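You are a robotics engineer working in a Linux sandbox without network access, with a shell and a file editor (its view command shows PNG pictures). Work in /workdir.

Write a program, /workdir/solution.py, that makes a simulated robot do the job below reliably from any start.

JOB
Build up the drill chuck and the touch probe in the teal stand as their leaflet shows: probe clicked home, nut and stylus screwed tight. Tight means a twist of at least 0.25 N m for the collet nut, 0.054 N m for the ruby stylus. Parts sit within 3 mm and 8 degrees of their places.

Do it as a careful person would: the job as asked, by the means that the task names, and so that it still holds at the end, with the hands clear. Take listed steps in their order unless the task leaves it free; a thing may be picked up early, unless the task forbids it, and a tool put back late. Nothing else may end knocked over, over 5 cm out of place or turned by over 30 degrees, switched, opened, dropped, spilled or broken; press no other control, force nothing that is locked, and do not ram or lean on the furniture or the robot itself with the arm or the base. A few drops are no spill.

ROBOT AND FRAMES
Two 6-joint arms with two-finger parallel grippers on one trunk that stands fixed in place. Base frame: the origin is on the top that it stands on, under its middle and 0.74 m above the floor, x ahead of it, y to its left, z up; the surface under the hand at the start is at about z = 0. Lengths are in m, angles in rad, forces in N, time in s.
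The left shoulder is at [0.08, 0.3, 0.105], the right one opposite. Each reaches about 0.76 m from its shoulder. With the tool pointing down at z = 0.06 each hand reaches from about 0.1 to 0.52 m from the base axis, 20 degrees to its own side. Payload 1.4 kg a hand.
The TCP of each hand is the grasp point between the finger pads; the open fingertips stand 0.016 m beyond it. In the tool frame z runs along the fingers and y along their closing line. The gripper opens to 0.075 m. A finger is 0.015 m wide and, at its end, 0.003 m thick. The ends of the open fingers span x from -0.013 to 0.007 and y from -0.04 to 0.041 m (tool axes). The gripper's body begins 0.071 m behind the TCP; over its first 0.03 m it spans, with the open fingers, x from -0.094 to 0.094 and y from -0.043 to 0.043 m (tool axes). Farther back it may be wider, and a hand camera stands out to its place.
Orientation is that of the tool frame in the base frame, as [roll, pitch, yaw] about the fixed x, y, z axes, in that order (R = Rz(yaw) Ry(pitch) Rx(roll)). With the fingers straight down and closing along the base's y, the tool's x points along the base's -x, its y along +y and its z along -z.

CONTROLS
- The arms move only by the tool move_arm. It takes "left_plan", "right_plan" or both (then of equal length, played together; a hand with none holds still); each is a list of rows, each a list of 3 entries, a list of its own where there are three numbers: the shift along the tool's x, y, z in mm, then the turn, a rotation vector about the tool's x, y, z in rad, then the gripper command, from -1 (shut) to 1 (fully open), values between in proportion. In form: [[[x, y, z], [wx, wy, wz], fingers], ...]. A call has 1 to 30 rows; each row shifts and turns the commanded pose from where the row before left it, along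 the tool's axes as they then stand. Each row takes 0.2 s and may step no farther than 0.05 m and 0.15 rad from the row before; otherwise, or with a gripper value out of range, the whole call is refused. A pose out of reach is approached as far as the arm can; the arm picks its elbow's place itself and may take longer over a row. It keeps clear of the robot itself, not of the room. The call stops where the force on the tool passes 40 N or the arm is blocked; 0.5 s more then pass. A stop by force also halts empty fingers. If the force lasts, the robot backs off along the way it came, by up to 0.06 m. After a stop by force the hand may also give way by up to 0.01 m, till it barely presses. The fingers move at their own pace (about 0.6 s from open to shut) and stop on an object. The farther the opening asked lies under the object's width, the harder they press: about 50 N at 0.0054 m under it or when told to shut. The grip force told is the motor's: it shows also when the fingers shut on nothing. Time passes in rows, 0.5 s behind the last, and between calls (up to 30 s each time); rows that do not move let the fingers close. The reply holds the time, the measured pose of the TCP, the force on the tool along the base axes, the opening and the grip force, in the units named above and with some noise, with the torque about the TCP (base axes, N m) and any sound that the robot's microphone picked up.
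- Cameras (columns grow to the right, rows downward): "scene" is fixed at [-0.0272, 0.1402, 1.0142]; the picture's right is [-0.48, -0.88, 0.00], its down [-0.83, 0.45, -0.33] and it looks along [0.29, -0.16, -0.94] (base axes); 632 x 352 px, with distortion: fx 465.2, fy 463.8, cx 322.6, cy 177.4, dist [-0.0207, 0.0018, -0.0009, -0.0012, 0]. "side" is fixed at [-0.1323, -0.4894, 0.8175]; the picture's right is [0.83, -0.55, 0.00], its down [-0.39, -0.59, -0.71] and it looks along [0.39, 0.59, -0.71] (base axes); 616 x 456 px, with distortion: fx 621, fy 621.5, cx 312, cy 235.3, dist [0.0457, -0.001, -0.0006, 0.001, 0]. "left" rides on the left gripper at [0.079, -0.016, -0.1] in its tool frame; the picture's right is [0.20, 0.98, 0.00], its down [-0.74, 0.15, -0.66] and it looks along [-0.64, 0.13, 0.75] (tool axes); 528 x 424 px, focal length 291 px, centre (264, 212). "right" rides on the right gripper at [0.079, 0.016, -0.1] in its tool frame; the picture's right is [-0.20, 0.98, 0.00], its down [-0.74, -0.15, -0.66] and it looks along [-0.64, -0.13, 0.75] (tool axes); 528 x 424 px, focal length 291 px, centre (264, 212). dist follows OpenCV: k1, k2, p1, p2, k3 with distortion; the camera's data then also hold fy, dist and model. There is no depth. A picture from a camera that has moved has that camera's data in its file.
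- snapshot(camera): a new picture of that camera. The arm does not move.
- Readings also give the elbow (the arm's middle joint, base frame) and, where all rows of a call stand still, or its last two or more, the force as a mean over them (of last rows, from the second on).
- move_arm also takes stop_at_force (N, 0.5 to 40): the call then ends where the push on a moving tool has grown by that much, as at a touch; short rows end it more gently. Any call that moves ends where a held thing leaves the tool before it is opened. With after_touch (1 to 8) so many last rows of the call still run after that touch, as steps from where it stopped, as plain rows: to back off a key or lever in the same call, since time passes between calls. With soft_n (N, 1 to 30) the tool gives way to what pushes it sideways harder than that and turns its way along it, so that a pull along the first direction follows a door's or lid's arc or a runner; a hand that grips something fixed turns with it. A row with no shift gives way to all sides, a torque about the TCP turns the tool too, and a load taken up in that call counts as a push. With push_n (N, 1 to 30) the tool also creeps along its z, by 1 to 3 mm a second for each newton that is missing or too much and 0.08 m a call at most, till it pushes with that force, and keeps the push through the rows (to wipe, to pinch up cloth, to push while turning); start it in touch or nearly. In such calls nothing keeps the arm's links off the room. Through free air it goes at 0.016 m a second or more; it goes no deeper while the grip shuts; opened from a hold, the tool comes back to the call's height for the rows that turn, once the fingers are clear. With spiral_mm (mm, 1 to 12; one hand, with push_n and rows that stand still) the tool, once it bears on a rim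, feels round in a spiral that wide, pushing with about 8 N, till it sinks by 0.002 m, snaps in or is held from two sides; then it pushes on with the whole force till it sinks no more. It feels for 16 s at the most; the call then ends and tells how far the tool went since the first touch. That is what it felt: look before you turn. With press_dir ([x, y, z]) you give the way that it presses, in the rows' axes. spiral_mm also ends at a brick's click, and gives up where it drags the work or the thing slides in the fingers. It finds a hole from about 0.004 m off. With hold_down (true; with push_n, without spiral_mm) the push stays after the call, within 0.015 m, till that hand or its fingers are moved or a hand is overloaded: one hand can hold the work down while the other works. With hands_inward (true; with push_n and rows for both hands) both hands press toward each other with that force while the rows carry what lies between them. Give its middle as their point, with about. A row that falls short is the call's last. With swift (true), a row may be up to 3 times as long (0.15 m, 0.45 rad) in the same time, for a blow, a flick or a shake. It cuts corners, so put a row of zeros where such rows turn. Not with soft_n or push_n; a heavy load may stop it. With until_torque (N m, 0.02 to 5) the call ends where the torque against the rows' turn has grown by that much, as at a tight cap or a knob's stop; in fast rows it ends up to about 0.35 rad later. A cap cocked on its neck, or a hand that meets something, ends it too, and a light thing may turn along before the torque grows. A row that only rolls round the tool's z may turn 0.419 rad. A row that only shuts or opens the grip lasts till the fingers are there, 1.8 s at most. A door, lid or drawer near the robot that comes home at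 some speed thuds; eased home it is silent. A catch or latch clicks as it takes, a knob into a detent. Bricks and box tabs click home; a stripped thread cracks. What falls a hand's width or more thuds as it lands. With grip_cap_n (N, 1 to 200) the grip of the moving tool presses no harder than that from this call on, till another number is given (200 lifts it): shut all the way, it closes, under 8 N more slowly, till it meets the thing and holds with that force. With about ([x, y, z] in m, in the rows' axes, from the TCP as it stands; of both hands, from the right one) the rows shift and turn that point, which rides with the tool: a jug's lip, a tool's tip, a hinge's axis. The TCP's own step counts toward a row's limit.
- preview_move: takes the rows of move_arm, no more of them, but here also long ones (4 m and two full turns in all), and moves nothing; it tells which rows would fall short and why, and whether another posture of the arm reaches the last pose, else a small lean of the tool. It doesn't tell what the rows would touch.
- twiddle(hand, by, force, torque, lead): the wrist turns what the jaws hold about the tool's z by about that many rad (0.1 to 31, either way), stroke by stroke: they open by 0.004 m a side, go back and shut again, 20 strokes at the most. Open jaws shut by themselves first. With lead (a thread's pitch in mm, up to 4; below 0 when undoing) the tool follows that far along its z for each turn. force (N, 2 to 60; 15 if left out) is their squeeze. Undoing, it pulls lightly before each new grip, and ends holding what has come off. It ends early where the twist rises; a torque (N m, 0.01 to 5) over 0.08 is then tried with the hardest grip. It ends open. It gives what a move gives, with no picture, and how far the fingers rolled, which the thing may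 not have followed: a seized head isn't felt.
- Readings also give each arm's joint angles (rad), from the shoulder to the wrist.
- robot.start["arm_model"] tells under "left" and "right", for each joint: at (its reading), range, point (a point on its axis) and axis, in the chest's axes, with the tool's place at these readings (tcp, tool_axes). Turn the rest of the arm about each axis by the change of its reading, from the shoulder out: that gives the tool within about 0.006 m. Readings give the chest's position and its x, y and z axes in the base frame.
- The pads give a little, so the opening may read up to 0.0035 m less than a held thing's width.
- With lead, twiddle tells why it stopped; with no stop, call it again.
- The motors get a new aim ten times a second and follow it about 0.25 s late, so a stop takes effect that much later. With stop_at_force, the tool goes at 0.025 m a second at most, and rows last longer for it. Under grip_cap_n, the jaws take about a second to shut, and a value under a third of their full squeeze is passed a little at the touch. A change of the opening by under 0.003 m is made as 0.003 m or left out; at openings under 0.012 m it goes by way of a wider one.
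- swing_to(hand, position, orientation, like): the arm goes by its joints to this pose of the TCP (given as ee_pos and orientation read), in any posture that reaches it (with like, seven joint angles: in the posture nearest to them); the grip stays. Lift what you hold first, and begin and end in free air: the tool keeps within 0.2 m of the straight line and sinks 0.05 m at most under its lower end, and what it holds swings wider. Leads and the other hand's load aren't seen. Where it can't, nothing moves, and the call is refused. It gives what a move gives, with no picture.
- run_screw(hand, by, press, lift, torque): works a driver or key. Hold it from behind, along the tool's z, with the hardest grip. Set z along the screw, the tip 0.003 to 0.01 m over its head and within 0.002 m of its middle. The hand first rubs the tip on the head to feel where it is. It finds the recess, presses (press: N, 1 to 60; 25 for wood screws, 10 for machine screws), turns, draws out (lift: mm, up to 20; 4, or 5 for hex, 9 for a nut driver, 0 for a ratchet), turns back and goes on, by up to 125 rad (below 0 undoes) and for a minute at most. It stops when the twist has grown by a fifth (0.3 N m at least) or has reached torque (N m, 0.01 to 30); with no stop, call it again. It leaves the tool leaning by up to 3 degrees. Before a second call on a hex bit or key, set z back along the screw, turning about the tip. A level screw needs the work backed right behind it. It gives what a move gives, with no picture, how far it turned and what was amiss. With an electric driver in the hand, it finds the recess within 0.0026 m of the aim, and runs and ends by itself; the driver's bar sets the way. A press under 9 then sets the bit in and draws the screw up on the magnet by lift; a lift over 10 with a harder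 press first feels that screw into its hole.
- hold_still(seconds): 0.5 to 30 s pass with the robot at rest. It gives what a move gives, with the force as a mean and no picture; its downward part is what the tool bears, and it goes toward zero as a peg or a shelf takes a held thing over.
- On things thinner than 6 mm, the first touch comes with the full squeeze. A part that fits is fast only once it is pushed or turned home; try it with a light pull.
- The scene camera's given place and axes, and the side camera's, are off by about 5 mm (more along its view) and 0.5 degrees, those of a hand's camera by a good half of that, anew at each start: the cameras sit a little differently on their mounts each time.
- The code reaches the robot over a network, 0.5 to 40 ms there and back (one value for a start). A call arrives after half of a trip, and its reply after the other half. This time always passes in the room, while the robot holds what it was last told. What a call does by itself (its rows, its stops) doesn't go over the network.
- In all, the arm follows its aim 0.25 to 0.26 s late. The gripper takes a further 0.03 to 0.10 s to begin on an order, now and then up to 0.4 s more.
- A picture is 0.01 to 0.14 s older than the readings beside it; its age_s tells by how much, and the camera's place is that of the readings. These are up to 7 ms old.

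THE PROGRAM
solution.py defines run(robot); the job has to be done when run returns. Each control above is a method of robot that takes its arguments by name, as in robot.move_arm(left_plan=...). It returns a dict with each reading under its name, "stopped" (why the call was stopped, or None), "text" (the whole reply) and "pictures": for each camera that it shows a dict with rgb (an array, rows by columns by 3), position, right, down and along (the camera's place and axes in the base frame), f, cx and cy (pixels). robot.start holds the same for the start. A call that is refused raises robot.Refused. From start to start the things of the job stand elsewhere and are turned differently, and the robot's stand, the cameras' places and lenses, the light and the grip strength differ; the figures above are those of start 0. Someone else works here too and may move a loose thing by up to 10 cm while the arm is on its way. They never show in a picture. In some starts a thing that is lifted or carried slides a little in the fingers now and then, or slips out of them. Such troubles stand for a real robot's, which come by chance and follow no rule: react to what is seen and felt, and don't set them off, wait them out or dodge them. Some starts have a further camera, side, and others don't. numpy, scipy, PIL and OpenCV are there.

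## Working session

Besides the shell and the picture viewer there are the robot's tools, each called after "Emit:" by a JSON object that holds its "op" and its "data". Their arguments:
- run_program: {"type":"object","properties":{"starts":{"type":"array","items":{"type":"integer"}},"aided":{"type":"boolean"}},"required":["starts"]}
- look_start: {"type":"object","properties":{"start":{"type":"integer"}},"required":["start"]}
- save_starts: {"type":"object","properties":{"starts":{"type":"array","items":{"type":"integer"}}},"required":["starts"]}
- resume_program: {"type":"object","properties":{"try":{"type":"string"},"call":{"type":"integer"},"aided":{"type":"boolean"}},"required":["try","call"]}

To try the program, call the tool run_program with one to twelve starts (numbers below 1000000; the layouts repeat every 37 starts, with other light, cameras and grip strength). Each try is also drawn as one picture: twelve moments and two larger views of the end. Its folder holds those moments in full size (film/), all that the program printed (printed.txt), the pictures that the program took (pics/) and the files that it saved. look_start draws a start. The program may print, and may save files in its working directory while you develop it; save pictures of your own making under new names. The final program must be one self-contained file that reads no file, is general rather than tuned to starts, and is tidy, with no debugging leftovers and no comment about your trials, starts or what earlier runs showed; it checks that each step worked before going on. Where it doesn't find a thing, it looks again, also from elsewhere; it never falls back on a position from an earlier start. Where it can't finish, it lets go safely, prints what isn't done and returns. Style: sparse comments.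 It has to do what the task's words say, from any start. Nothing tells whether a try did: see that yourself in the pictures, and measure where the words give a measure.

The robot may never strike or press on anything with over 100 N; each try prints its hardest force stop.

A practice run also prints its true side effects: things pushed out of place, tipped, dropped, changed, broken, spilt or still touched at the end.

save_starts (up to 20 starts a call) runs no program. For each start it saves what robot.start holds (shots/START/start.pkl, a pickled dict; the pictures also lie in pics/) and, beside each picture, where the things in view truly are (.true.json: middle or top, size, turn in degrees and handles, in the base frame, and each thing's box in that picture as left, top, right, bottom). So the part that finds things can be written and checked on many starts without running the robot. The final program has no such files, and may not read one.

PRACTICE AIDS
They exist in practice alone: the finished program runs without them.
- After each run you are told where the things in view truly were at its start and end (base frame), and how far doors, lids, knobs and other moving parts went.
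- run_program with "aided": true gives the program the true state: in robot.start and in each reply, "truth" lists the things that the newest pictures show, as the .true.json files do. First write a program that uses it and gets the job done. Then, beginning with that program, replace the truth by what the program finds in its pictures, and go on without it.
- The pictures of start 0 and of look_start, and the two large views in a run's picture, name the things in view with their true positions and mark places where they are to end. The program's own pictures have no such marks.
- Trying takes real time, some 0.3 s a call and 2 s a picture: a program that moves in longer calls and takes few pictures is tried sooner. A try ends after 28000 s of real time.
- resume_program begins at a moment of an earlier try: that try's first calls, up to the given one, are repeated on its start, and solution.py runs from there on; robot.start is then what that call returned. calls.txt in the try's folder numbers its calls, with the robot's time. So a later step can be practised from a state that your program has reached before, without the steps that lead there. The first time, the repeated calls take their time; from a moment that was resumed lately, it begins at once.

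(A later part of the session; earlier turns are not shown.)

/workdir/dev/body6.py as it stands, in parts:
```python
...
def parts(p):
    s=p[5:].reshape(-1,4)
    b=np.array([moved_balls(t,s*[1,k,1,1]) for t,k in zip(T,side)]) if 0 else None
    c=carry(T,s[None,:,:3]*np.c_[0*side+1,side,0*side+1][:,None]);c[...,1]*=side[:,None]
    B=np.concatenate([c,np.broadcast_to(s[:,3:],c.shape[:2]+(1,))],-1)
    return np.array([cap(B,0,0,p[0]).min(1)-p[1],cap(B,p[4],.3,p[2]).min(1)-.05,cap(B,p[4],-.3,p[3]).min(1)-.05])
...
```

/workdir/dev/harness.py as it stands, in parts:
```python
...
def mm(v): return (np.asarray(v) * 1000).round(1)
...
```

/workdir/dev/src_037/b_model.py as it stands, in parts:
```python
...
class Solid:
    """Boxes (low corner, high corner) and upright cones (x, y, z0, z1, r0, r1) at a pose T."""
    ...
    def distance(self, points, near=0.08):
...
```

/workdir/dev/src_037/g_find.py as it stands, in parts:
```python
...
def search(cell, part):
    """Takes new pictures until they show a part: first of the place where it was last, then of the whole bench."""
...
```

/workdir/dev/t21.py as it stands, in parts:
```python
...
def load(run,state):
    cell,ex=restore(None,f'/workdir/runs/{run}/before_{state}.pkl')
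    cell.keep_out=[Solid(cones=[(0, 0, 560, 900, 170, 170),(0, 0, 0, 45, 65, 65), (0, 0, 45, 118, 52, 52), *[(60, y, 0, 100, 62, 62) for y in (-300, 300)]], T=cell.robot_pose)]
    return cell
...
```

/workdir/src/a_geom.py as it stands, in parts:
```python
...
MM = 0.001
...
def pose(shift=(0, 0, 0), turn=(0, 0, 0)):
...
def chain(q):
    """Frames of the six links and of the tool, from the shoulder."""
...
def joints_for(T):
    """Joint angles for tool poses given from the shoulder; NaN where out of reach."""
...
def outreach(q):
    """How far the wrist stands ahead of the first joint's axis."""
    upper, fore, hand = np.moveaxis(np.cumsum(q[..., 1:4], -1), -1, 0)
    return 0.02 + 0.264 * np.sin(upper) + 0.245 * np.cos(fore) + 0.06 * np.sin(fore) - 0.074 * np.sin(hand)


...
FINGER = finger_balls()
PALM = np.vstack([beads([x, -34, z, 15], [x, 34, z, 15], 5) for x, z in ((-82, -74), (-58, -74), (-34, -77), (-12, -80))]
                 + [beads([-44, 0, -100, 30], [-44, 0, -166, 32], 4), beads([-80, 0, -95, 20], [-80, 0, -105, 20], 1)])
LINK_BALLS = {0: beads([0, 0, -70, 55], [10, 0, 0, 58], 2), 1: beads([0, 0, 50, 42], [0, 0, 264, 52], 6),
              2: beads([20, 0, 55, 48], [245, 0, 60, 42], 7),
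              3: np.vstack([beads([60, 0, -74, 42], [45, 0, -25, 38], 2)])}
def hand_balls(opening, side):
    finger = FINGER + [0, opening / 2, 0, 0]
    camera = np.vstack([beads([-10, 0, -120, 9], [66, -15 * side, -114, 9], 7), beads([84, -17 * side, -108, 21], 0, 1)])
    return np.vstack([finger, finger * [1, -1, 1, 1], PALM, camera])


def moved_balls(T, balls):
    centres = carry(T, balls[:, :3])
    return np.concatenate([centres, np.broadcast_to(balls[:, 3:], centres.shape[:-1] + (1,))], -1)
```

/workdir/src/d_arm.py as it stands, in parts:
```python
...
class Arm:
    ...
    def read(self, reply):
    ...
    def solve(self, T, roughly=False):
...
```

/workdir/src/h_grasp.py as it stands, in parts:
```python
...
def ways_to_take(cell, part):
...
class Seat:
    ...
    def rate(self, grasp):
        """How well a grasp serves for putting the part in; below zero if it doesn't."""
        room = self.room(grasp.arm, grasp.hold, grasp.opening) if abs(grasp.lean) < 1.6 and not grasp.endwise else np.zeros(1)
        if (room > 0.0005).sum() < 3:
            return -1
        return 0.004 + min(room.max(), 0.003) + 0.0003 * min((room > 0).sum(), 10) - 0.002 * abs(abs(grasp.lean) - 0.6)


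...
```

View /workdir/runs/038_start5/film.png

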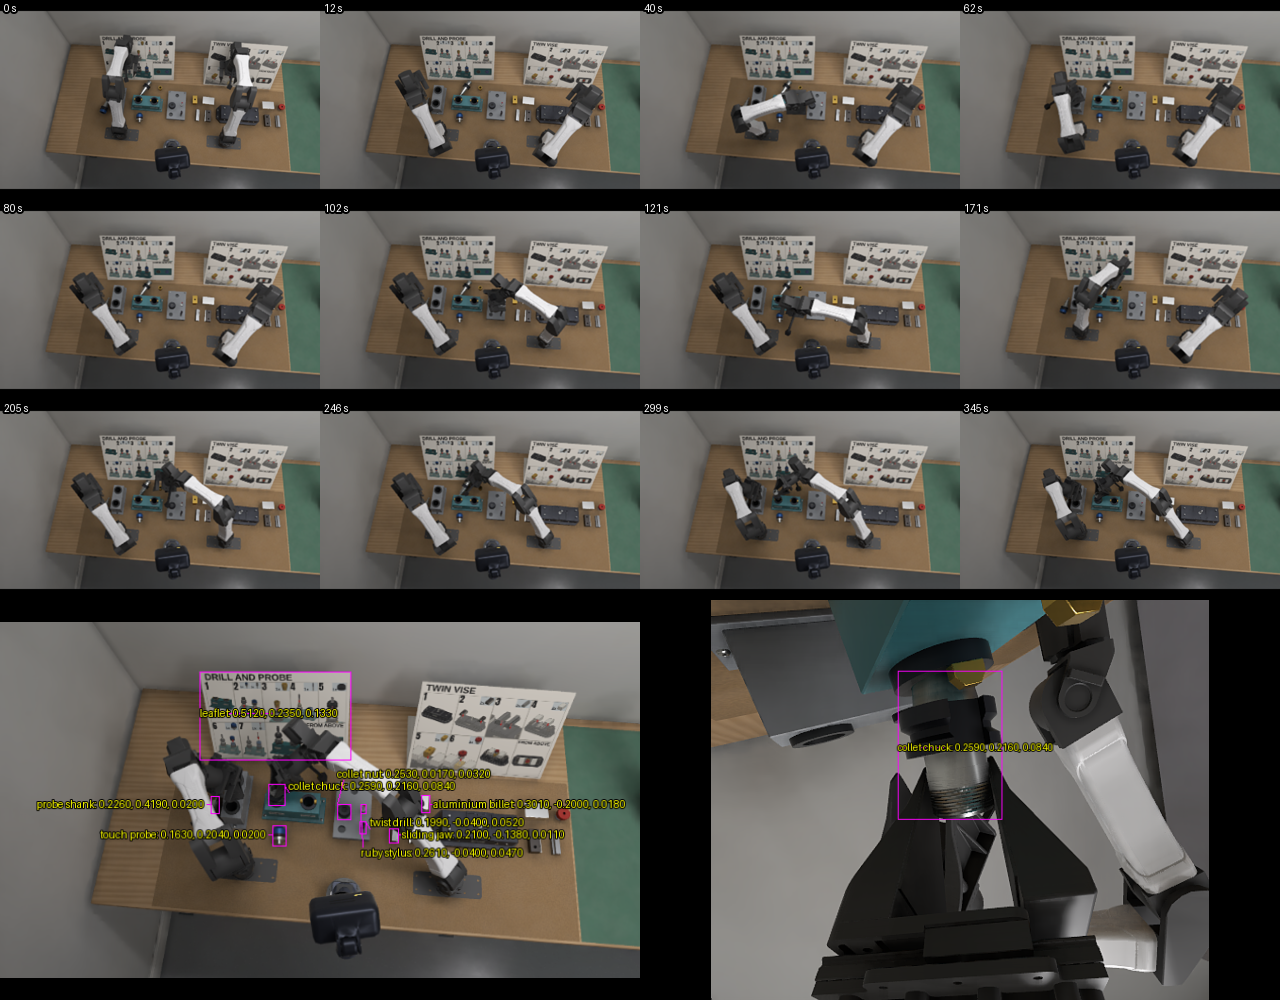

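```bash
cd /workdir && grep -v "  fit \|   low\|true" runs/038_start25/dev.txt | sed -n '/===== collet/,$p' | cut -c1-170 | head -40; echo; grep -v "  fit \|   low" runs/038_start18/dev.txt | sed -n '/DROP drill/,$p' | grep -v "nut true\|probe true\|stylus true\|leaflet" | cut -c1-170 | head -40
```

```text
===== collet 449.8 277 820
state before_collet clock 449.8
  travel stopped right out of reach
  travel stopped right out of reach
  travel stopped right out of reach
  travel stopped right out of reach
  travel stopped right out of reach
  travel stopped right out of reach
  travel stopped right out of reach
  travel stopped right out of reach
  travel stopped right out of reach
  travel stopped right out of reach
  travel stopped right out of reach
  travel stopped right out of reach
TROUBLE collet 488.8 the hands can't get at the collet
 search collet [-0.1413 -0.3035  0.0006]
  leaflet [138.2  46.6   1.1]
  leaflet [ 158.3 -552.     0.6]
  no way to take collet left 28.0 52.0
  no way to take collet left 28.0 52.0
  travel stopped right out of reach
  travel stopped right out of reach
  travel stopped right out of reach
  travel stopped right out of reach
  travel stopped right out of reach
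  travel stopped right out of reach
  travel stopped right out of reach
  travel stopped right out of reach
  travel stopped right out of reach
TROUBLE collet 640.1 the hands can't get at the collet
 search collet [-0.1411 -0.3039  0.0007]
  leaflet [138.3  46.7   1. ]
  leaflet [ 158.1 -551.9    0.7]
  no way to take collet left 28.0 52.0
  no way to take collet left 28.0 52.0
  travel stopped right out of reach
  travel stopped right out of reach
  travel stopped right out of reach
  travel stopped right out of reach
  travel stopped right out of reach

DROP drill [  47.7 -103.4   80.5] 376
TROUBLE drill 620.0 the drill slipped out of the fingers
 search drill [ 0.0489 -0.1038  0.0815]
    drill true [105.  -83.5   6. ] 90 -143.0 mine-true (array([4. , 1.4, 1.6]), 90)
  take drill left at 60.0 lean 90.0 room 3.7 True 0.33 [-0.5  0.2  0.1  3.7  2.4 14.2]
TROUBLE drill 672.1 the drill isn't where it was
 search drill [ 0.0839 -0.0406  0.0074]
    drill true [105.  -83.5   6. ] 90 -143.0 mine-true (array([ 0.2,  0.9, -1.3]), 88)
  take drill left at 60.0 lean 90.0 room 0.9 True 0.46 [5.2 0.3 0.1 0.4 0.4 2.5]
TROUBLE drill 720.8 the drill isn't where it was
 search drill [ 0.0809 -0.0444  0.0032]
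    drill true [105.  -83.5   6. ] 90 -143.0 mine-true (array([1.5, 3. , 0.3]), 88)
  take drill left at 25.0 lean -90.0 room 1.5 True 0.53 [ 3.5  4.9 -0.3  4.9 -1.3 81.4]
  at tcp [119.3 -94.4  17.8] miss [-0.2  0.1  0.  -2.   2.5  5.3] lag [ 5.3  4.2  3.4 -3.7 -8.2 -1.3] [-0.4  0.8 -2.4] F [ 2.2 -1.5  2.3] open 21.0
  shut tcp [119.1 -93.8  17.6] miss [-0.  -0.4  0.3  4.1  0.6  3.1] lag [ 1.1  6.5 -0.4 -1.  -1.9  0.7] [-0.2  0.2 -2.1] F [ 0.7 -1.3  1.6] open 10.7
  hold drill True 0.79 [  0.8  -0.7   1.2 -55.  -41.4  -9.8]
  put down [ 128.4 -142.2    6. ] [ 0.03 -1.    0.  ] 0.0
  hold drill True 0.77 [  0.2  -0.6   0.4 -36.5  -1.6  10.5]
    drill true [ 132.  -187.5    6. ] 90 2.0 mine-true (array([ 0.3,  0.9, -1.2]), 91)
  take drill left at 60.0 lean -90.0 room 0.6 True 0.8 [ 0.  -1.6 -0.7 13.6  0.5 -5.7]
  at tcp [ 131.6 -173.6   16.8] miss [-0.   0.3  0.4  0.6 -0.8 -3.1] lag [ 0.7  5.3 -0.5 -3.3  2.2 -1.7] [ 0.8  0.2 -1.8] F [-2.3  1.4 -0.5] open 19.7
  shut tcp [ 131.8 -173.7   16.8] miss [-0.2  0.4  0.4  0.6 -0.8 -3.1] lag [ 0.8  4.8  0.4 -3.6  2.2 -1.8] [ 0.7  0.3 -1.8] F [ 0.3 -0.9  0.8] open 10.9
  hold drill True 0.76 [ 0.3  0.3  0.2 -0.8 -0.   0.8]
  put down [ 108.  -333.3    6. ] [0.61 0.79 0.  ] 0.0
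  hold drill False 0.68 [-0.   0.4  0.1  2.7 -2.  -1.3]
    drill true [ 136.  -294.5    6. ] 90 -37.0 mine-true None
 search drill [ 0.108  -0.3333  0.006 ]
    drill true [ 136.  -294.5    6. ] 90 -37.0 mine-true (array([-0.4, -0.4, -0.3]), 88)
  take drill left at 60.0 lean 90.0 room 2.0 True 0.66 [ 0.9 -0.2 -0.2  1.1 -1.4 11.6]
  at tcp [ 141.7 -288.6   18.9] miss [-0.7  0.7 -0.5  1.5  2.6 -0.6] lag [ 4.2  2.4  3.3 -1.1 -2.8 -5.3] [ 0.2  1.7 -1.8] F [-2.5  2.   0.2] open 20.6
  shut tcp [ 141.5 -288.4   18.2] miss [-0.5  0.5  0.2  2.2  3.3 -0. ] lag [ 3.5  4.3 -2.8  4.1 -2.8 -4.6] [ 0.2  1.3 -1.1] F [ 1.3 -1.7  1.5] open 10.9
  hold drill True 0.77 [  1.    1.1   2.6 -31.7  25.1   2.6]
  put down [ 125.5 -332.8    6. ] [0.49 0.87 0.  ] 0.0
  hold drill True 0.83 [-0.  -0.2  0.5 -8.2  4.7  0.9]
    drill true [ 146.  -292.5    6. ] 90 -30.0 mine-true (array([ 0.4,  0.9, -1.5]), 91)
  take drill left at 42.0 lean 90.0 room 0.7 True 0.68 [ 0.2  0.   0.1 -4.6  2.6  0.6]
  at tcp [ 142.5 -299.4   17.6] miss [-0.6  0.4 -0.6 -4.5 -3.6  5.9] lag [  1.9  -2.5  16.2 -14.5  -0.6  -0.1] [-0.   1.1 -2.9] F [-0.3 -1.1  0.6] open 20.8
  shut tcp [ 142.6 -299.5   17.2] miss [-0.8  0.5 -0.3 -3.4 -2.   5.6] lag [  2.2  -1.5  13.  -10.4  -0.8  -0.4] [-0.1  1.3 -2.6] F [ 1.5 -1.4  2.1] open 11.0
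  hold drill True 0.82 [ 0.6  0.4  0.6 -1.5  1.   8.4]
  put down [-122.2 -150.3    6. ] [-0.97  0.23  0.  ] 0.0
```

```bash
cd /workdir && sed -n '/DROP drill/,$p' runs/038_start3/dev.txt | grep -v "nut true\|probe true\|stylus true\|leaflet" | cut -c1-170 | head -24; for s in 12 22 24; do echo == $s; grep "DROP\|TROUBLE\|shove\|END\|no way\|held up" runs/038_start$s/dev.txt | cut -c1-150; done
```

```text
DROP drill [ -45.2 -115.8   84.8] 418
TROUBLE drill 702.1 the drill slipped out of the fingers
 search drill [-0.0455 -0.1145  0.0845]
     fit drill [-11.6  60.9  69.9] [ 0.08 -0.33  0.94] [  0.05   0.11   0.52 150.  ]
     fit drill [ -16.2 -171.    27. ] [-0.35  0.64  0.68] [  0.01   0.     0.52 372.  ]
     fit drill [  10.7 -356.9    6.2] [-0.84  0.11  0.53] [  0.17   0.25   0.55 209.  ]
    drill true [ -47.  -113.5   48. ] 0 -85.0 mine-true (array([  17.4, -238.1,  -16.1]), 58)
  take drill left at 84.0 lean -58.0 room 4.0 True 0.47 [ -1.7  -1.3   0.5 -53.   -8.2 -82.2]
TROUBLE drill 973.2 the drill isn't where it was
 search drill [ 0.009  -0.3582  0.0068]
     fit drill [ 25.3 207.    3.9] [-1.    0.01  0.01] [  0.3    0.38   0.59 173.  ]
    drill true [ -47.  -113.5   48. ] 0 -85.0 mine-true (array([ 24.3, 320.8, -43.7]), 90)
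TROUBLE drill 1072.4 the hands can't get at the drill
 search drill [0.0253 0.207  0.0039]
     fit drill [ 51.9 210.1   8.9] [-1.  0.  0.] [ 0.42  0.57  0.52 62.  ]
    drill true [ -47.  -113.5   48. ] 0 -85.0 mine-true None
TROUBLE drill 1341.4 the drill was not found
 search drill None
     fit drill [ 30.4 209.   22.1] [-1.    0.   -0.03] [  0.29   0.4    0.54 104.  ]
    drill true [ -47.  -113.5   48. ] 0 -85.0 mine-true None
TROUBLE drill 1553.3 the drill was not found
END 1553.3 758 2031
== 12
TROUBLE shank 465.4 the shank isn't where it was
  no way to take shank left 10.0 -58.0
  no way to take shank left 10.0 -52.0
  held up tcp [-172.1   70.4   57.1] miss [ -1.7  -0.9 -12.9 -22.2  29.5   8.5] lag [0. 0. 0. 0. 0. 0.] [0. 0. 0.] F [-13.9  -0.6  32.5] open 57.4
DROP drill [ -61.3 -106.9   39.5] 515
TROUBLE drill 827.6 the drill slipped out of the fingers
TROUBLE drill 1015.4 the drill isn't where it was
DROP stylus [  22.9 -104.9  170.4] 1089
TROUBLE stylus 1702.1 the stylus slipped out of the fingers
END 2261.1 1413 2651
== 22
TROUBLE shank 377.9 the shank slipped out of the fingers
TROUBLE shank 478.1 the shank slipped out of the fingers
TROUBLE shank 759.2 the shank was not found
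DROP drill [ -13.3 -103.4   78.8] 686
TROUBLE drill 1279.5 the drill slipped out of the fingers
TROUBLE drill 1307.4 the hands can't get at the drill
  shove drill left [37.3 38.7 90.1] [-0.16 -0.09 -0.98] [-0.42  0.91 -0.02] [-9.6 69.3  0. ] True
TROUBLE drill 1425.3 the hands can't get at the drill
TROUBLE drill 1505.6 the drill isn't where it was
DROP stylus [   0.3 -106.   121.1] 1194
TROUBLE stylus 2119.6 the stylus slipped out of the fingers
  shove stylus right [  -1.7 -115.    23.5] [ 0.2   0.05 -0.98] [-0.97  0.12 -0.19] [59.4  8.5  0. ] False
TROUBLE stylus 2380.8 the stylus slipped out of the fingers
END 2793.0 1585 3253
== 24
DROP drill [  -1.7 -107.7  110.9] 407
TROUBLE drill 617.1 the drill slipped out of the fingers
DROP stylus [   8.5 -106.4  182.5] 807
TROUBLE stylus 1192.7 the stylus slipped out of the fingers
END 1707.0 1114 2154
```

```bash
cd /workdir && cat > dev/t23.py <<'E'
exec(open('/workdir/dev/lib.py').read())
import re
for f in sorted(glob.glob('/workdir/runs/03[3-8]_*/log.pkl')):
    L=pickle.load(open(f,'rb'));c=0
    for i,(n,k,r) in enumerate(L):
        if n=='move_arm' and 'out of reach' in r['text']:
            c+=1
            if c>7: continue
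            name='left' if 'left_plan' in k else 'right';side=1 if name=='left' else -1
            T=pose(r[name+'_ee_pos'],Rotation.from_euler('xyz',r[name+'_orientation']).as_rotvec())
            sh=pose([.06,.3*side,.105]);q=joints_for(inv(sh)@T)
            print(f[14:25],i,name,len(k[name+'_plan']),mm(T[:3,3]),q.round(2),mm(outreach(q)),r['text'].split('\n')[0][55:170])
E
python dev/t23.py | cut -c1-230 | tail -32; ls runs/038_start18/*take_drill*
```

```text
033_start28 131 right 3 [ 88.6 -80.8  66.1] [ 2.11 -0.39  1.07 -0.81 -0.67  1.62] 157.9 
033_start33 776 left 2 [  66.5 -162.7   34.3] [-1.49  0.32  0.43 -1.54 -0.25 -0.27] 375.2 
033_start33 777 left 3 [  66.5 -162.6   34.1] [-1.49  0.32  0.43 -1.54 -0.25 -0.27] 375.3 
033_start33 778 left 7 [  66.5 -162.6   34.1] [-1.49  0.32  0.43 -1.54 -0.25 -0.27] 375.3 
033_start33 781 left 8 [  66.5 -162.5   34.1] [-1.49  0.32  0.43 -1.54 -0.25 -0.27] 375.2 
033_start33 782 left 8 [  66.5 -162.5   34. ] [-1.49  0.32  0.43 -1.54 -0.25 -0.27] 375.2 
033_start33 783 left 8 [  66.5 -162.4   34. ] [-1.49  0.32  0.43 -1.54 -0.25 -0.27] 375.1 
036_start16 38 right 30 [-184.2   -8.   253.2] [ 2.45  0.06 -0.2  -0.41 -0.17  1.16] 309.2 
036_start16 39 right 20 [-184.1   -8.1  253.4] [ 2.45  0.06 -0.2  -0.4  -0.17  1.16] 309.0 
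036_start16 40 right 17 [-184.1   -8.1  253.4] [ 2.45  0.06 -0.2  -0.4  -0.17  1.16] 309.0 
036_start2/ 710 left 30 [ 77.6 168.8 360.7] [-0.61 -0.8  -0.07 -0.07 -0.48  0.56] 0.9 
037_start12 409 left 30 [221.3 280.5 473. ] [-2.97 -0.47 -0.08 -4.19  0.19 -2.76] 3.8 
037_start12 414 left 30 [223.9 273.9 473.9] [ 1.92 -0.47 -0.11 -4.21 -1.18 -2.64] 0.2 
037_start12 416 left 23 [120.8 147.2 695. ] [-2.8  -0.36 -0.6  -2.02  1.48  2.84] 31.2 
037_start12 417 left 20 [120.9 147.1 695.8] [-2.79 -0.36 -0.61 -1.97  1.48  2.88] 31.1 
037_start3/ 681 left 30 [153.5 259.  256.9] [-0.11 -1.02  0.33 -0.17 -0.14  0.19] 2.3 
038_start12 319 left 1 [ 66.3 129.2  57.5] [-2.33 -0.09  0.91 -0.46  0.57 -1.04] 181.9 
038_start12 320 left 1 [ 66.5 129.1  57.5] [-2.33 -0.09  0.91 -0.46  0.58 -1.04] 182.1 
038_start12 321 left 1 [ 66.5 129.1  57.5] [-2.33 -0.09  0.91 -0.46  0.58 -1.04] 182.1 
038_start22 401 right 8 [-53.2 -62.8 176. ] [ 2.41 -0.15  0.3  -0.14 -0.88 -1.84] 231.7 
038_start22 402 right 1 [-52.7 -62.8 175.9] [ 2.41 -0.15  0.3  -0.14 -0.88 -1.85] 231.8 
038_start22 403 right 1 [-52.7 -62.8 175.9] [ 2.41 -0.15  0.3  -0.14 -0.88 -1.85] 231.8 
038_start24 851 right 30 [-115.5   26.1  199.8] [ 2.45  0.22 -0.02 -0.39 -0.73  1.11] 343.7 
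038_start24 852 right 10 [-115.4   26.1  199.9] [ 2.45  0.22 -0.02 -0.39 -0.73  1.11] 343.9 
038_start24 853 right 10 [-115.4   26.1  199.9] [ 2.45  0.22 -0.02 -0.39 -0.73  1.11] 343.9 
038_start25 279 right 16 [  86.9 -189.3   74.8] [ 1.41 -0.02  0.63 -0.16  0.11  0.66] 218.0 
038_start25 280 right 1 [  86.9 -189.3   74.8] [ 1.41 -0.02  0.63 -0.16  0.11  0.66] 218.0 
038_start25 281 right 1 [  86.9 -189.3   74.8] [ 1.41 -0.02  0.63 -0.16  0.11  0.66] 218.0 
038_start25 283 right 4 [  86.9 -189.3   74.8] [ 1.41 -0.02  0.63 -0.16  0.11  0.66] 218.0 
038_start25 284 right 4 [  86.9 -189.4   74.7] [ 1.41 -0.02  0.63 -0.16  0.11  0.66] 217.9 
038_start25 285 right 4 [  86.9 -189.4   74.7] [ 1.41 -0.02  0.63 -0.16  0.11  0.66] 217.9 
038_start25 287 right 2 [  86.9 -189.4   74.7] [ 1.41 -0.02  0.63 -0.16  0.11  0.66] 217.9 
runs/038_start18/036_take_drill.jpg
runs/038_start18/038_take_drill.jpg
runs/038_start18/039_take_drill.jpg
runs/038_start18/040_take_drill.jpg
runs/038_start18/044_take_drill.jpg
runs/038_start18/048_take_drill.jpg
runs/038_start18/052_take_drill.jpg
runs/038_start18/056_take_drill.jpg
runs/038_start18/060_take_drill.jpg
runs/038_start18/064_take_drill.jpg
runs/038_start18/068_take_drill.jpg
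```

```bash
cd /workdir && python - <<'E'
import pickle,cv2,numpy as np
L=pickle.load(open('runs/038_start25/log.pkl','rb'))
for i in (279,280,283):
    print(i,L[i][2]['text'].split('\n')[0][:330])
for i,(n,k,r) in enumerate(L):
    if n=='preview_move' and i>277: print(i,list(k)[0],r['text'][:250].strip())
ims=[cv2.resize(cv2.imread(f'runs/038_start18/{n}_take_drill.jpg'),None,fx=.6,fy=.6,interpolation=cv2.INTER_AREA) for n in ('036','038')]
cv2.imwrite('tmp/m.png',np.hstack(ims))
E
cat > dev/t24.py <<'E'
__name__='x';exec(open('/workdir/dev/t21.py').read())
cell=load('038_start25','collet');p=cell.parts['collet'];seat=Seat(cell,p)
for g in ways_to_take(cell,p):
    q=g.arm.solve(p.T@g.hold);print(g.arm.name,mm(g.along),np.degrees(g.lean).round(),mm(g.room),mm(seat.rate(g)),q.round(2),(p.T@g.hold)[:3,2].round(2))
print([a.q.round(2) for a in cell.arms])
E
python dev/t24.py
```

```text
279 clock: 478.5
280 clock: 479.2
283 clock: 481.4
311 left_plan left hand would fall short: row 1 (row 1: the arm would meet the robot's body; short by 0.037 m and 0.0 rad; no clear posture reaches the last pose from here)
314 left_plan left hand would fall short: row 1 (row 1: the arm would meet the robot's body; short by 0.033 m and 0.0 rad; no clear posture reaches the last pose from here)
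331 left_plan left hand would fall short: row 1 (row 1: the arm would meet the robot's body; short by 0.045 m and 0.0 rad; no clear posture reaches the last pose from here)
356 left_plan left hand would fall short: row 1 (row 1: the arm would meet the robot's body; short by 0.033 m and 0.0 rad; no clear posture reaches the last pose from here)
359 left_plan left hand would fall short: row 1 (row 1: the arm would meet the robot's body; short by 0.035 m and 0.0 rad; no clear posture reaches the last pose from here)
372 left_plan left hand would fall short: row 1 (row 1: the arm would meet the robot's body; short by 0.038 m and 0.0 rad; no clear posture reaches the last pose from here)
383 right_plan right hand would fall short: row 1 (row 1: the arm would meet the robot's body; short by 0.051 m and 0.0 rad; no clear posture reaches the last pose from here)
416 left_plan left hand would fall short: row 1 (row 1: the arm would meet the robot's body; short by 0.036 m and 0.0 rad; no clear posture reaches the last pose from here)
419 left_plan left hand would fall short: row 1 (row 1: the arm would meet the robot's body; short by 0.04 m and 0.0 rad; no clear posture reaches the last pose from here)
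432 left_plan left hand would fall short: row 1 (row 1: the arm would meet the robot's body; short by 0.041 m and 0.0 rad; no clear posture reaches the last pose from here)
445 left_plan left hand would fall short: row 1 (row 1: the arm would meet the robot's body; short by 0.042 m and 0.0 rad; no clear posture reaches the last pose from here)
465 left_plan left hand would fall short: row 1 (row 1: the arm would meet the robot's body; short by 0.033 m and 0.0 rad; no clear posture reaches the last pose from here)
468 left_plan left hand would fall short: row 1 (row 1: the arm would meet the robot's body; short by 0.036 m and 0.0 rad; no clear posture reaches the last pose from here)
472 left_plan left hand would fall short: row 1 (row 1: the arm would meet the robot's body; short by 0.042 m and 0.0 rad; no clear posture reaches the last pose from here)
489 left_plan left hand would fall short: row 1 (row 1: the arm would meet the robot's body; short by 0.04 m and 0.0 rad; no clear posture reaches the last pose from here)
[array([ 0.71, -0.6 ,  0.11, -0.3 , -0.02, -0.01]), array([ 1.04,  0.41, -0.49, -0.17,  0.03, -0.02])]
```

View /workdir/tmp/m.png

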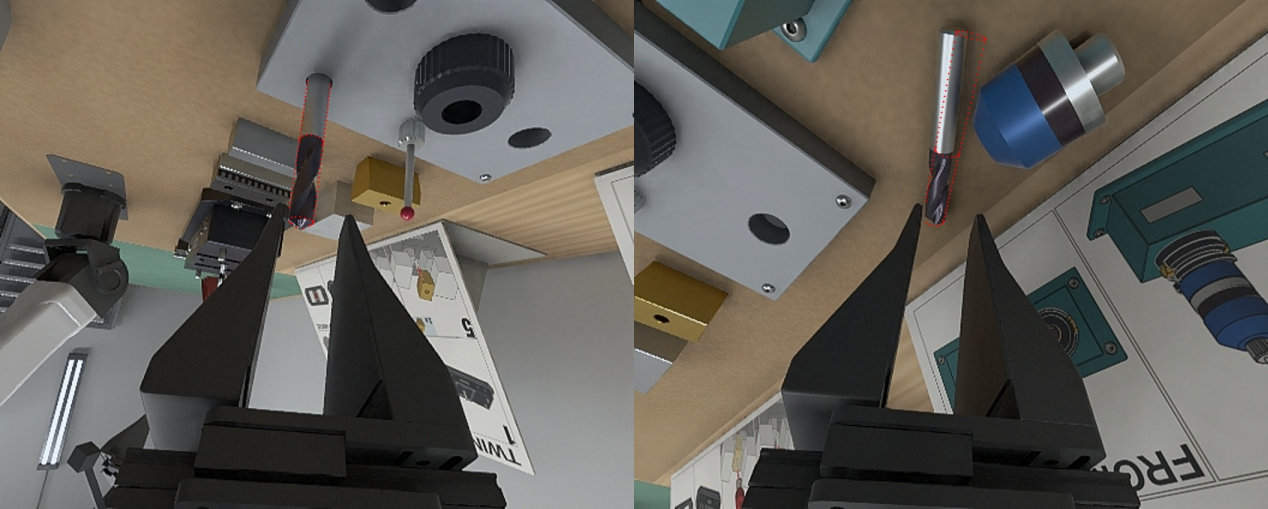

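```bash
cd /workdir && cat > dev/t25.py <<'E'
exec(open('/workdir/dev/lib.py').read())
import re
def rd(r,name): return pose(r[name+'_ee_pos'],Rotation.from_euler('xyz',r[name+'_orientation']).as_rotvec())
def groups(T,side,op):
    sh=pose([.06,.3*side,.105]);q=joints_for(inv(sh)@T)
    if np.isnan(q).any(): return None,None
    H=moved_balls(T,hand_balls(op,side));F=[sh@x for x in chain(q)];nf=2*len(FINGER)
    G={'fing':H[:nf],'palm':H[nf:nf+len(PALM)],'cam':H[nf+len(PALM):]}
    G.update({n:moved_balls(F[j],LINK_BALLS[j]) for j,n in ((0,'foot'),(1,'upper'),(2,'fore'),(3,'wrist'))})
    return G,q
post=Solid([[(15, y - 106, 0), (105, y + 106, 6)] for y in (-300, 300)], [(0, 0, 0, 35, 57, 57), (0, 0, 35, 110, 42, 42), (0, 0, 110, 560, 30, 30)])
def dist(A,B): return (norm(A[:,None,:3]-B[None,:,:3],axis=-1)-A[:,None,3]-B[None,:,3]).min()
EV=[]
for f in sorted(glob.glob('/workdir/runs/03[1-9]_*/log.pkl')):
    L=pickle.load(open(f,'rb'));last=None;seen=set()
    for i,(n,k,r) in enumerate(L):
        if 'left_ee_pos' in r: last=r
        name='left' if 'left_plan' in k else 'right';side=1 if name=='left' else -1;oname='right' if side==1 else 'left'
        if n=='preview_move' and len(k[name+'_plan'])==1:
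            row=k[name+'_plan'][0];m=re.search(r"robot's body; short by ([\d.]+) m",r['text'])
            if not m: continue
            d=np.array(row[0])*MM;T=rd(last,name)@pose(d*(1-float(m.group(1))/norm(d)),row[1])
        elif n=='move_arm' and "robot's body" in r['text']: T=rd(r,name)
        else: continue
        key=tuple((T[:3,3]*50).round())
        if key in seen: continue
        seen.add(key)
        G,q=groups(T,side,last[name+'_opening']);O,_=groups(rd(last,oname),-side,.05)
        if G is None: continue
        D={}
        for a in ('fing','palm','cam','wrist','fore'):
            D[a+'-post']=(post.distance(G[a][:,:3],1)-G[a][:,3]).min()
            for b in ('foot','upper'):
                if a!='fore': D[a+'-own'+b]=dist(G[a],G[b])
                D[a+'-oth'+b]=dist(G[a],O[b])
        if 1: D['cam-fore']=dist(G['cam'],G['fore'])
        print(f[14:25],i,name[0],n[:4],mm(T[:3,3]),q.round(1),[(k,int(v*1000)) for k,v in sorted(D.items(),key=lambda x:x[1])[:3]])
E
python dev/t25.py | cut -c1-200
```

```text
033_start16 57 l prev [198.4 473.6  45.8] [ 1.2 -0.6  1.1 -1.  -0.6 -0.8] [('cam-post', 41), ('cam-ownfoot', 42), ('cam-fore', 77)]
033_start28 62 l prev [123.8 102.5  51.4] [-2.   0.1  0.9 -0.4  0.7 -1.7] [('wrist-post', 2), ('fore-post', 26), ('palm-post', 35)]
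033_start28 124 r move [ 88.4 -80.5  66.2] [ 2.1 -0.4  1.1 -0.8 -0.7  1.6] [('fing-post', 18), ('palm-post', 37), ('wrist-post', 52)]
033_start28 145 r move [107.1 -72.6  49.8] [ 1.8 -0.4  1.  -0.8 -0.4  1.9] [('wrist-post', 14), ('fing-post', 20), ('palm-post', 33)]
033_start33 776 l move [  66.5 -162.7   34.3] [-1.5  0.3  0.4 -1.5 -0.3 -0.3] [('fore-post', 10), ('cam-post', 16), ('fing-post', 22)]
036_start16 38 r move [-184.2   -8.   253.2] [ 2.4  0.1 -0.2 -0.4 -0.2  1.2] [('cam-post', 29), ('cam-fore', 70), ('fore-post', 119)]
036_start21 659 r prev [  21.2 -114.4   35.3] [ 1.3 -0.4  1.  -0.6  0.3 -1.7] [('cam-post', 25), ('fing-post', 29), ('fing-ownfoot', 34)]
036_start21 662 r prev [  34.7 -117.9   51.8] [ 1.  -0.3  1.  -0.6  0.5 -1.4] [('fing-ownfoot', 36), ('fing-post', 36), ('palm-ownfoot', 40)]
037_start17 95 r prev [ 30.6 -77.2  55.9] [ 2.2 -0.1  0.7 -0.7 -0.5  0.8] [('fing-post', -10), ('palm-post', 11), ('wrist-post', 54)]
037_start17 98 r prev [-10.9 -82.7  55. ] [ 2.4  0.1  0.6 -0.5 -0.6  0.6] [('fing-post', 12), ('palm-post', 36), ('cam-fore', 63)]
037_start17 101 r prev [ -5.3 -78.4  59.5] [ 2.3  0.   0.6 -0.6 -0.5  0.7] [('fing-post', 6), ('palm-post', 29), ('cam-fore', 64)]
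037_start17 1055 l prev [ 91.5 163.9  41. ] [-1.4  0.1  0.6 -0.3 -0.1 -0.6] [('palm-post', 30), ('fing-post', 31), ('cam-ownupper', 37)]
037_start17 1058 l prev [ 98.1 165.8  57.3] [-1.3  0.1  0.6 -0.2 -0.1 -0.7] [('palm-post', 35), ('cam-ownupper', 39), ('fing-post', 39)]
037_start17 1101 r prev [100.2 180.5  65.1] [ 1.4  0.8 -0.5 -0.4  0.1 -0.9] [('fing-othfoot', 29), ('fore-post', 37), ('fing-othupper', 39)]
037_start3/ 59 l prev [ 74.7 148.3  49.9] [-2.  -0.2  0.9 -0.5  0.4 -0.6] [('fing-post', 17), ('wrist-post', 24), ('palm-post', 27)]
037_start5/ 139 l prev [ 59.  151.7  71.4] [-2.4 -0.2  0.9 -0.3  0.5 -0.9] [('fing-ownfoot', 17), ('palm-ownfoot', 32), ('fing-ownupper', 40)]
037_start5/ 240 l prev [201.3 428.3  78. ] [ 1.5 -0.5  1.1 -0.6 -0.6  1.4] [('fing-ownfoot', 31), ('palm-ownfoot', 34), ('fing-post', 49)]
037_start8/ 100 l prev [135.6 116.9  59.4] [-1.8 -0.4  1.  -0.6  0.5 -1.6] [('wrist-post', 19), ('palm-ownfoot', 36), ('fing-ownfoot', 41)]
037_start8/ 250 r prev [127.1  38.1  43.6] [ 1.5 -0.2  1.  -1.7 -0.3 -0.5] [('cam-post', -3), ('palm-post', 18), ('fing-post', 18)]
037_start8/ 290 r prev [78.3 17.1 47.1] [ 1.2  0.6 -0.  -0.3  0.6  0.5] [('fing-post', 5), ('palm-post', 51), ('cam-fore', 74)]
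037_start8/ 344 r prev [ 60.8 -20.   60.8] [ 1.4 -0.5  1.1 -1.5  0.3 -0.1] [('fing-post', -4), ('palm-post', 16), ('cam-post', 54)]
037_start8/ 352 l prev [81.4  8.7 47.2] [-1.2  0.4  0.2 -0.4 -0.6 -0.2] [('fing-post', 6), ('palm-post', 50), ('cam-fore', 71)]
038_start12 267 l prev [108.2 162.7  37.6] [-1.6 -0.5  1.  -0.5  0.5  1.4] [('fing-ownfoot', 15), ('fing-post', 19), ('palm-ownfoot', 23)]
038_start12 319 l move [ 66.3 129.2  57.5] [-2.3 -0.1  0.9 -0.5  0.6 -1. ] [('fing-ownfoot', 36), ('fing-post', 40), ('palm-ownfoot', 46)]
038_start22 401 r move [-53.2 -62.8 176. ] [ 2.4 -0.1  0.3 -0.1 -0.9 -1.8] [('fing-post', 28), ('palm-post', 38), ('cam-fore', 78)]
038_start24 851 r move [-115.5   26.1  199.8] [ 2.5  0.2 -0.  -0.4 -0.7  1.1] [('cam-post', 29), ('cam-fore', 53), ('fing-post', 70)]
038_start25 279 r move [  86.9 -189.3   74.8] [ 1.4 -0.   0.6 -0.2  0.1  0.7] [('cam-ownupper', 27), ('wrist-post', 36), ('fing-ownfoot', 39)]
038_start25 311 l prev [ 126.1 -201.4   66.3] [-1.3  0.4  0.2 -1.5 -0.6 -0.4] [('fing-post', 47), ('fing-othfoot', 49), ('fing-othupper', 52)]
038_start25 319 r move [  88.4 -199.1   74.9] [ 1.4 -0.1  0.7 -0.1  0.2  1.2] [('fing-ownfoot', 30), ('palm-ownupper', 45), ('palm-ownfoot', 46)]
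038_start25 323 r move [  96.7 -195.2   74.3] [ 1.3 -0.1  0.7 -0.1  0.2  1. ] [('fing-ownfoot', 37), ('fing-post', 52), ('palm-ownupper', 53)]
038_start25 389 l move [-69.9 -68.  222. ] [-2.3  0.3 -0.2 -0.2  0.9 -1.5] [('cam-post', 33), ('cam-fore', 45), ('fing-post', 51)]
038_start25 392 l move [-70.4 -67.6 221.5] [-2.3  0.3 -0.2 -0.2  0.9 -1.5] [('cam-post', 32), ('cam-fore', 45), ('fing-post', 51)]
038_start25 393 l move [-161.4  -78.2  124.5] [-2.3  0.3 -0.1 -0.7  0.2 -1.2] [('cam-post', 30), ('cam-fore', 70), ('fore-post', 71)]
038_start25 394 l move [-164.   -69.9  140.6] [-2.3  0.3 -0.  -0.7  0.2 -1.2] [('cam-post', 26), ('cam-fore', 68), ('fore-post', 81)]
038_start25 402 l move [-183.8  -38.8  143.1] [-2.4  0.   0.4 -1.1  0.1 -1.6] [('cam-post', 29), ('cam-fore', 70), ('fore-post', 97)]
038_start25 424 r move [  96.8 -182.2   63.4] [ 1.2  0.   0.6 -0.2  0.3  0.9] [('fing-post', 43), ('cam-ownupper', 46), ('fing-ownfoot', 51)]
038_start25 432 l prev [  98.1 -211.6   73.7] [-1.5  0.5 -0.1 -0.8 -0.3 -1.9] [('fore-post', 9), ('wrist-othupper', 33), ('palm-othupper', 34)]
```

```bash
cd /workdir && sed -i "s/^post=Solid.*/post=Solid([[(-57,-57,0),(57,57,35)],[(-42,-42,0),(42,42,110)],[(-30,-30,0),(30,30,560)]]);mount=Solid([[(15, y - 106, 0), (105, y + 106, 53)] for y in (-300, 300)])/; s/^            for b in ('foot','upper'):/            D[a+'-mount']=(mount.distance(G[a][:,:3],1)-G[a][:,3]).min()\n            for b in ('foot','upper'):/" dev/t25.py && python dev/t25.py | cut -c1-200
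```

```text
033_start16 57 l prev [198.4 473.6  45.8] [ 1.2 -0.6  1.1 -1.  -0.6 -0.8] [('cam-mount', 1), ('cam-ownfoot', 42), ('fing-mount', 64)]
033_start28 62 l prev [123.8 102.5  51.4] [-2.   0.1  0.9 -0.4  0.7 -1.7] [('wrist-post', -8), ('fing-mount', 5), ('palm-mount', 13)]
033_start28 124 r move [ 88.4 -80.5  66.2] [ 2.1 -0.4  1.1 -0.8 -0.7  1.6] [('fing-mount', 8), ('fing-post', 10), ('palm-mount', 14)]
033_start28 145 r move [107.1 -72.6  49.8] [ 1.8 -0.4  1.  -0.8 -0.4  1.9] [('fing-post', 5), ('wrist-post', 14), ('fing-mount', 16)]
033_start33 776 l move [  66.5 -162.7   34.3] [-1.5  0.3  0.4 -1.5 -0.3 -0.3] [('fore-post', 7), ('fing-mount', 8), ('cam-post', 13)]
036_start16 38 r move [-184.2   -8.   253.2] [ 2.4  0.1 -0.2 -0.4 -0.2  1.2] [('cam-post', 21), ('cam-fore', 70), ('fore-post', 107)]
036_start21 659 r prev [  21.2 -114.4   35.3] [ 1.3 -0.4  1.  -0.6  0.3 -1.7] [('fing-mount', 0), ('palm-mount', 16), ('cam-post', 23)]
036_start21 662 r prev [  34.7 -117.9   51.8] [ 1.  -0.3  1.  -0.6  0.5 -1.4] [('fing-mount', -6), ('palm-mount', 10), ('fing-post', 29)]
037_start17 95 r prev [ 30.6 -77.2  55.9] [ 2.2 -0.1  0.7 -0.7 -0.5  0.8] [('fing-post', -16), ('palm-post', 0), ('wrist-post', 43)]
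037_start17 98 r prev [-10.9 -82.7  55. ] [ 2.4  0.1  0.6 -0.5 -0.6  0.6] [('fing-post', 4), ('palm-post', 21), ('cam-fore', 63)]
037_start17 101 r prev [ -5.3 -78.4  59.5] [ 2.3  0.   0.6 -0.6 -0.5  0.7] [('fing-post', -2), ('palm-post', 17), ('cam-fore', 64)]
037_start17 1055 l prev [ 91.5 163.9  41. ] [-1.4  0.1  0.6 -0.3 -0.1 -0.6] [('fing-mount', 10), ('palm-post', 17), ('fing-post', 28)]
037_start17 1058 l prev [ 98.1 165.8  57.3] [-1.3  0.1  0.6 -0.2 -0.1 -0.7] [('fing-mount', 8), ('palm-post', 21), ('fing-post', 29)]
037_start17 1101 r prev [100.2 180.5  65.1] [ 1.4  0.8 -0.5 -0.4  0.1 -0.9] [('fing-mount', 2), ('fing-othfoot', 29), ('fore-post', 31)]
037_start3/ 59 l prev [ 74.7 148.3  49.9] [-2.  -0.2  0.9 -0.5  0.4 -0.6] [('fing-mount', 6), ('wrist-post', 13), ('fing-post', 17)]
037_start5/ 139 l prev [ 59.  151.7  71.4] [-2.4 -0.2  0.9 -0.3  0.5 -0.9] [('fing-mount', 5), ('fing-ownfoot', 17), ('palm-ownfoot', 32)]
037_start5/ 240 l prev [201.3 428.3  78. ] [ 1.5 -0.5  1.1 -0.6 -0.6  1.4] [('fing-mount', 2), ('palm-mount', 18), ('fing-ownfoot', 31)]
037_start8/ 100 l prev [135.6 116.9  59.4] [-1.8 -0.4  1.  -0.6  0.5 -1.6] [('fing-mount', 6), ('palm-mount', 18), ('wrist-post', 19)]
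037_start8/ 250 r prev [127.1  38.1  43.6] [ 1.5 -0.2  1.  -1.7 -0.3 -0.5] [('cam-post', -9), ('fing-post', 14), ('wrist-post', 15)]
037_start8/ 290 r prev [78.3 17.1 47.1] [ 1.2  0.6 -0.  -0.3  0.6  0.5] [('fing-post', 3), ('palm-post', 45), ('fore-post', 66)]
037_start8/ 344 r prev [ 60.8 -20.   60.8] [ 1.4 -0.5  1.1 -1.5  0.3 -0.1] [('fing-post', -11), ('palm-post', 8), ('cam-mount', 20)]
037_start8/ 352 l prev [81.4  8.7 47.2] [-1.2  0.4  0.2 -0.4 -0.6 -0.2] [('fing-post', 6), ('palm-post', 50), ('cam-fore', 71)]
038_start12 267 l prev [108.2 162.7  37.6] [-1.6 -0.5  1.  -0.5  0.5  1.4] [('fing-mount', -7), ('fing-ownfoot', 15), ('palm-ownfoot', 23)]
038_start12 319 l move [ 66.3 129.2  57.5] [-2.3 -0.1  0.9 -0.5  0.6 -1. ] [('fing-mount', -2), ('palm-mount', 23), ('fing-ownfoot', 36)]
038_start22 401 r move [-53.2 -62.8 176. ] [ 2.4 -0.1  0.3 -0.1 -0.9 -1.8] [('fing-post', 20), ('palm-post', 26), ('cam-fore', 78)]
038_start24 851 r move [-115.5   26.1  199.8] [ 2.5  0.2 -0.  -0.4 -0.7  1.1] [('cam-post', 20), ('cam-fore', 53), ('fing-post', 68)]
038_start25 279 r move [  86.9 -189.3   74.8] [ 1.4 -0.   0.6 -0.2  0.1  0.7] [('fing-mount', 6), ('cam-ownupper', 27), ('wrist-post', 31)]
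038_start25 311 l prev [ 126.1 -201.4   66.3] [-1.3  0.4  0.2 -1.5 -0.6 -0.4] [('fing-mount', 0), ('fing-othfoot', 49), ('fing-othupper', 52)]
038_start25 319 r move [  88.4 -199.1   74.9] [ 1.4 -0.1  0.7 -0.1  0.2  1.2] [('fing-mount', 6), ('fing-ownfoot', 30), ('wrist-post', 42)]
038_start25 323 r move [  96.7 -195.2   74.3] [ 1.3 -0.1  0.7 -0.1  0.2  1. ] [('fing-mount', 5), ('fing-ownfoot', 37), ('palm-post', 46)]
038_start25 389 l move [-69.9 -68.  222. ] [-2.3  0.3 -0.2 -0.2  0.9 -1.5] [('cam-post', 25), ('fing-post', 42), ('cam-fore', 45)]
038_start25 392 l move [-70.4 -67.6 221.5] [-2.3  0.3 -0.2 -0.2  0.9 -1.5] [('cam-post', 25), ('fing-post', 43), ('cam-fore', 45)]
038_start25 393 l move [-161.4  -78.2  124.5] [-2.3  0.3 -0.1 -0.7  0.2 -1.2] [('cam-post', 19), ('fore-post', 58), ('cam-fore', 70)]
038_start25 394 l move [-164.   -69.9  140.6] [-2.3  0.3 -0.  -0.7  0.2 -1.2] [('cam-post', 19), ('cam-fore', 68), ('fore-post', 70)]
038_start25 402 l move [-183.8  -38.8  143.1] [-2.4  0.   0.4 -1.1  0.1 -1.6] [('cam-post', 24), ('cam-fore', 70), ('fore-post', 85)]
038_start25 424 r move [  96.8 -182.2   63.4] [ 1.2  0.   0.6 -0.2  0.3  0.9] [('fing-mount', 0), ('cam-ownupper', 46), ('palm-post', 48)]
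038_start25 432 l prev [  98.1 -211.6   73.7] [-1.5  0.5 -0.1 -0.8 -0.3 -1.9] [('fing-mount', 5), ('fore-post', 6), ('wrist-othupper', 33)]
```

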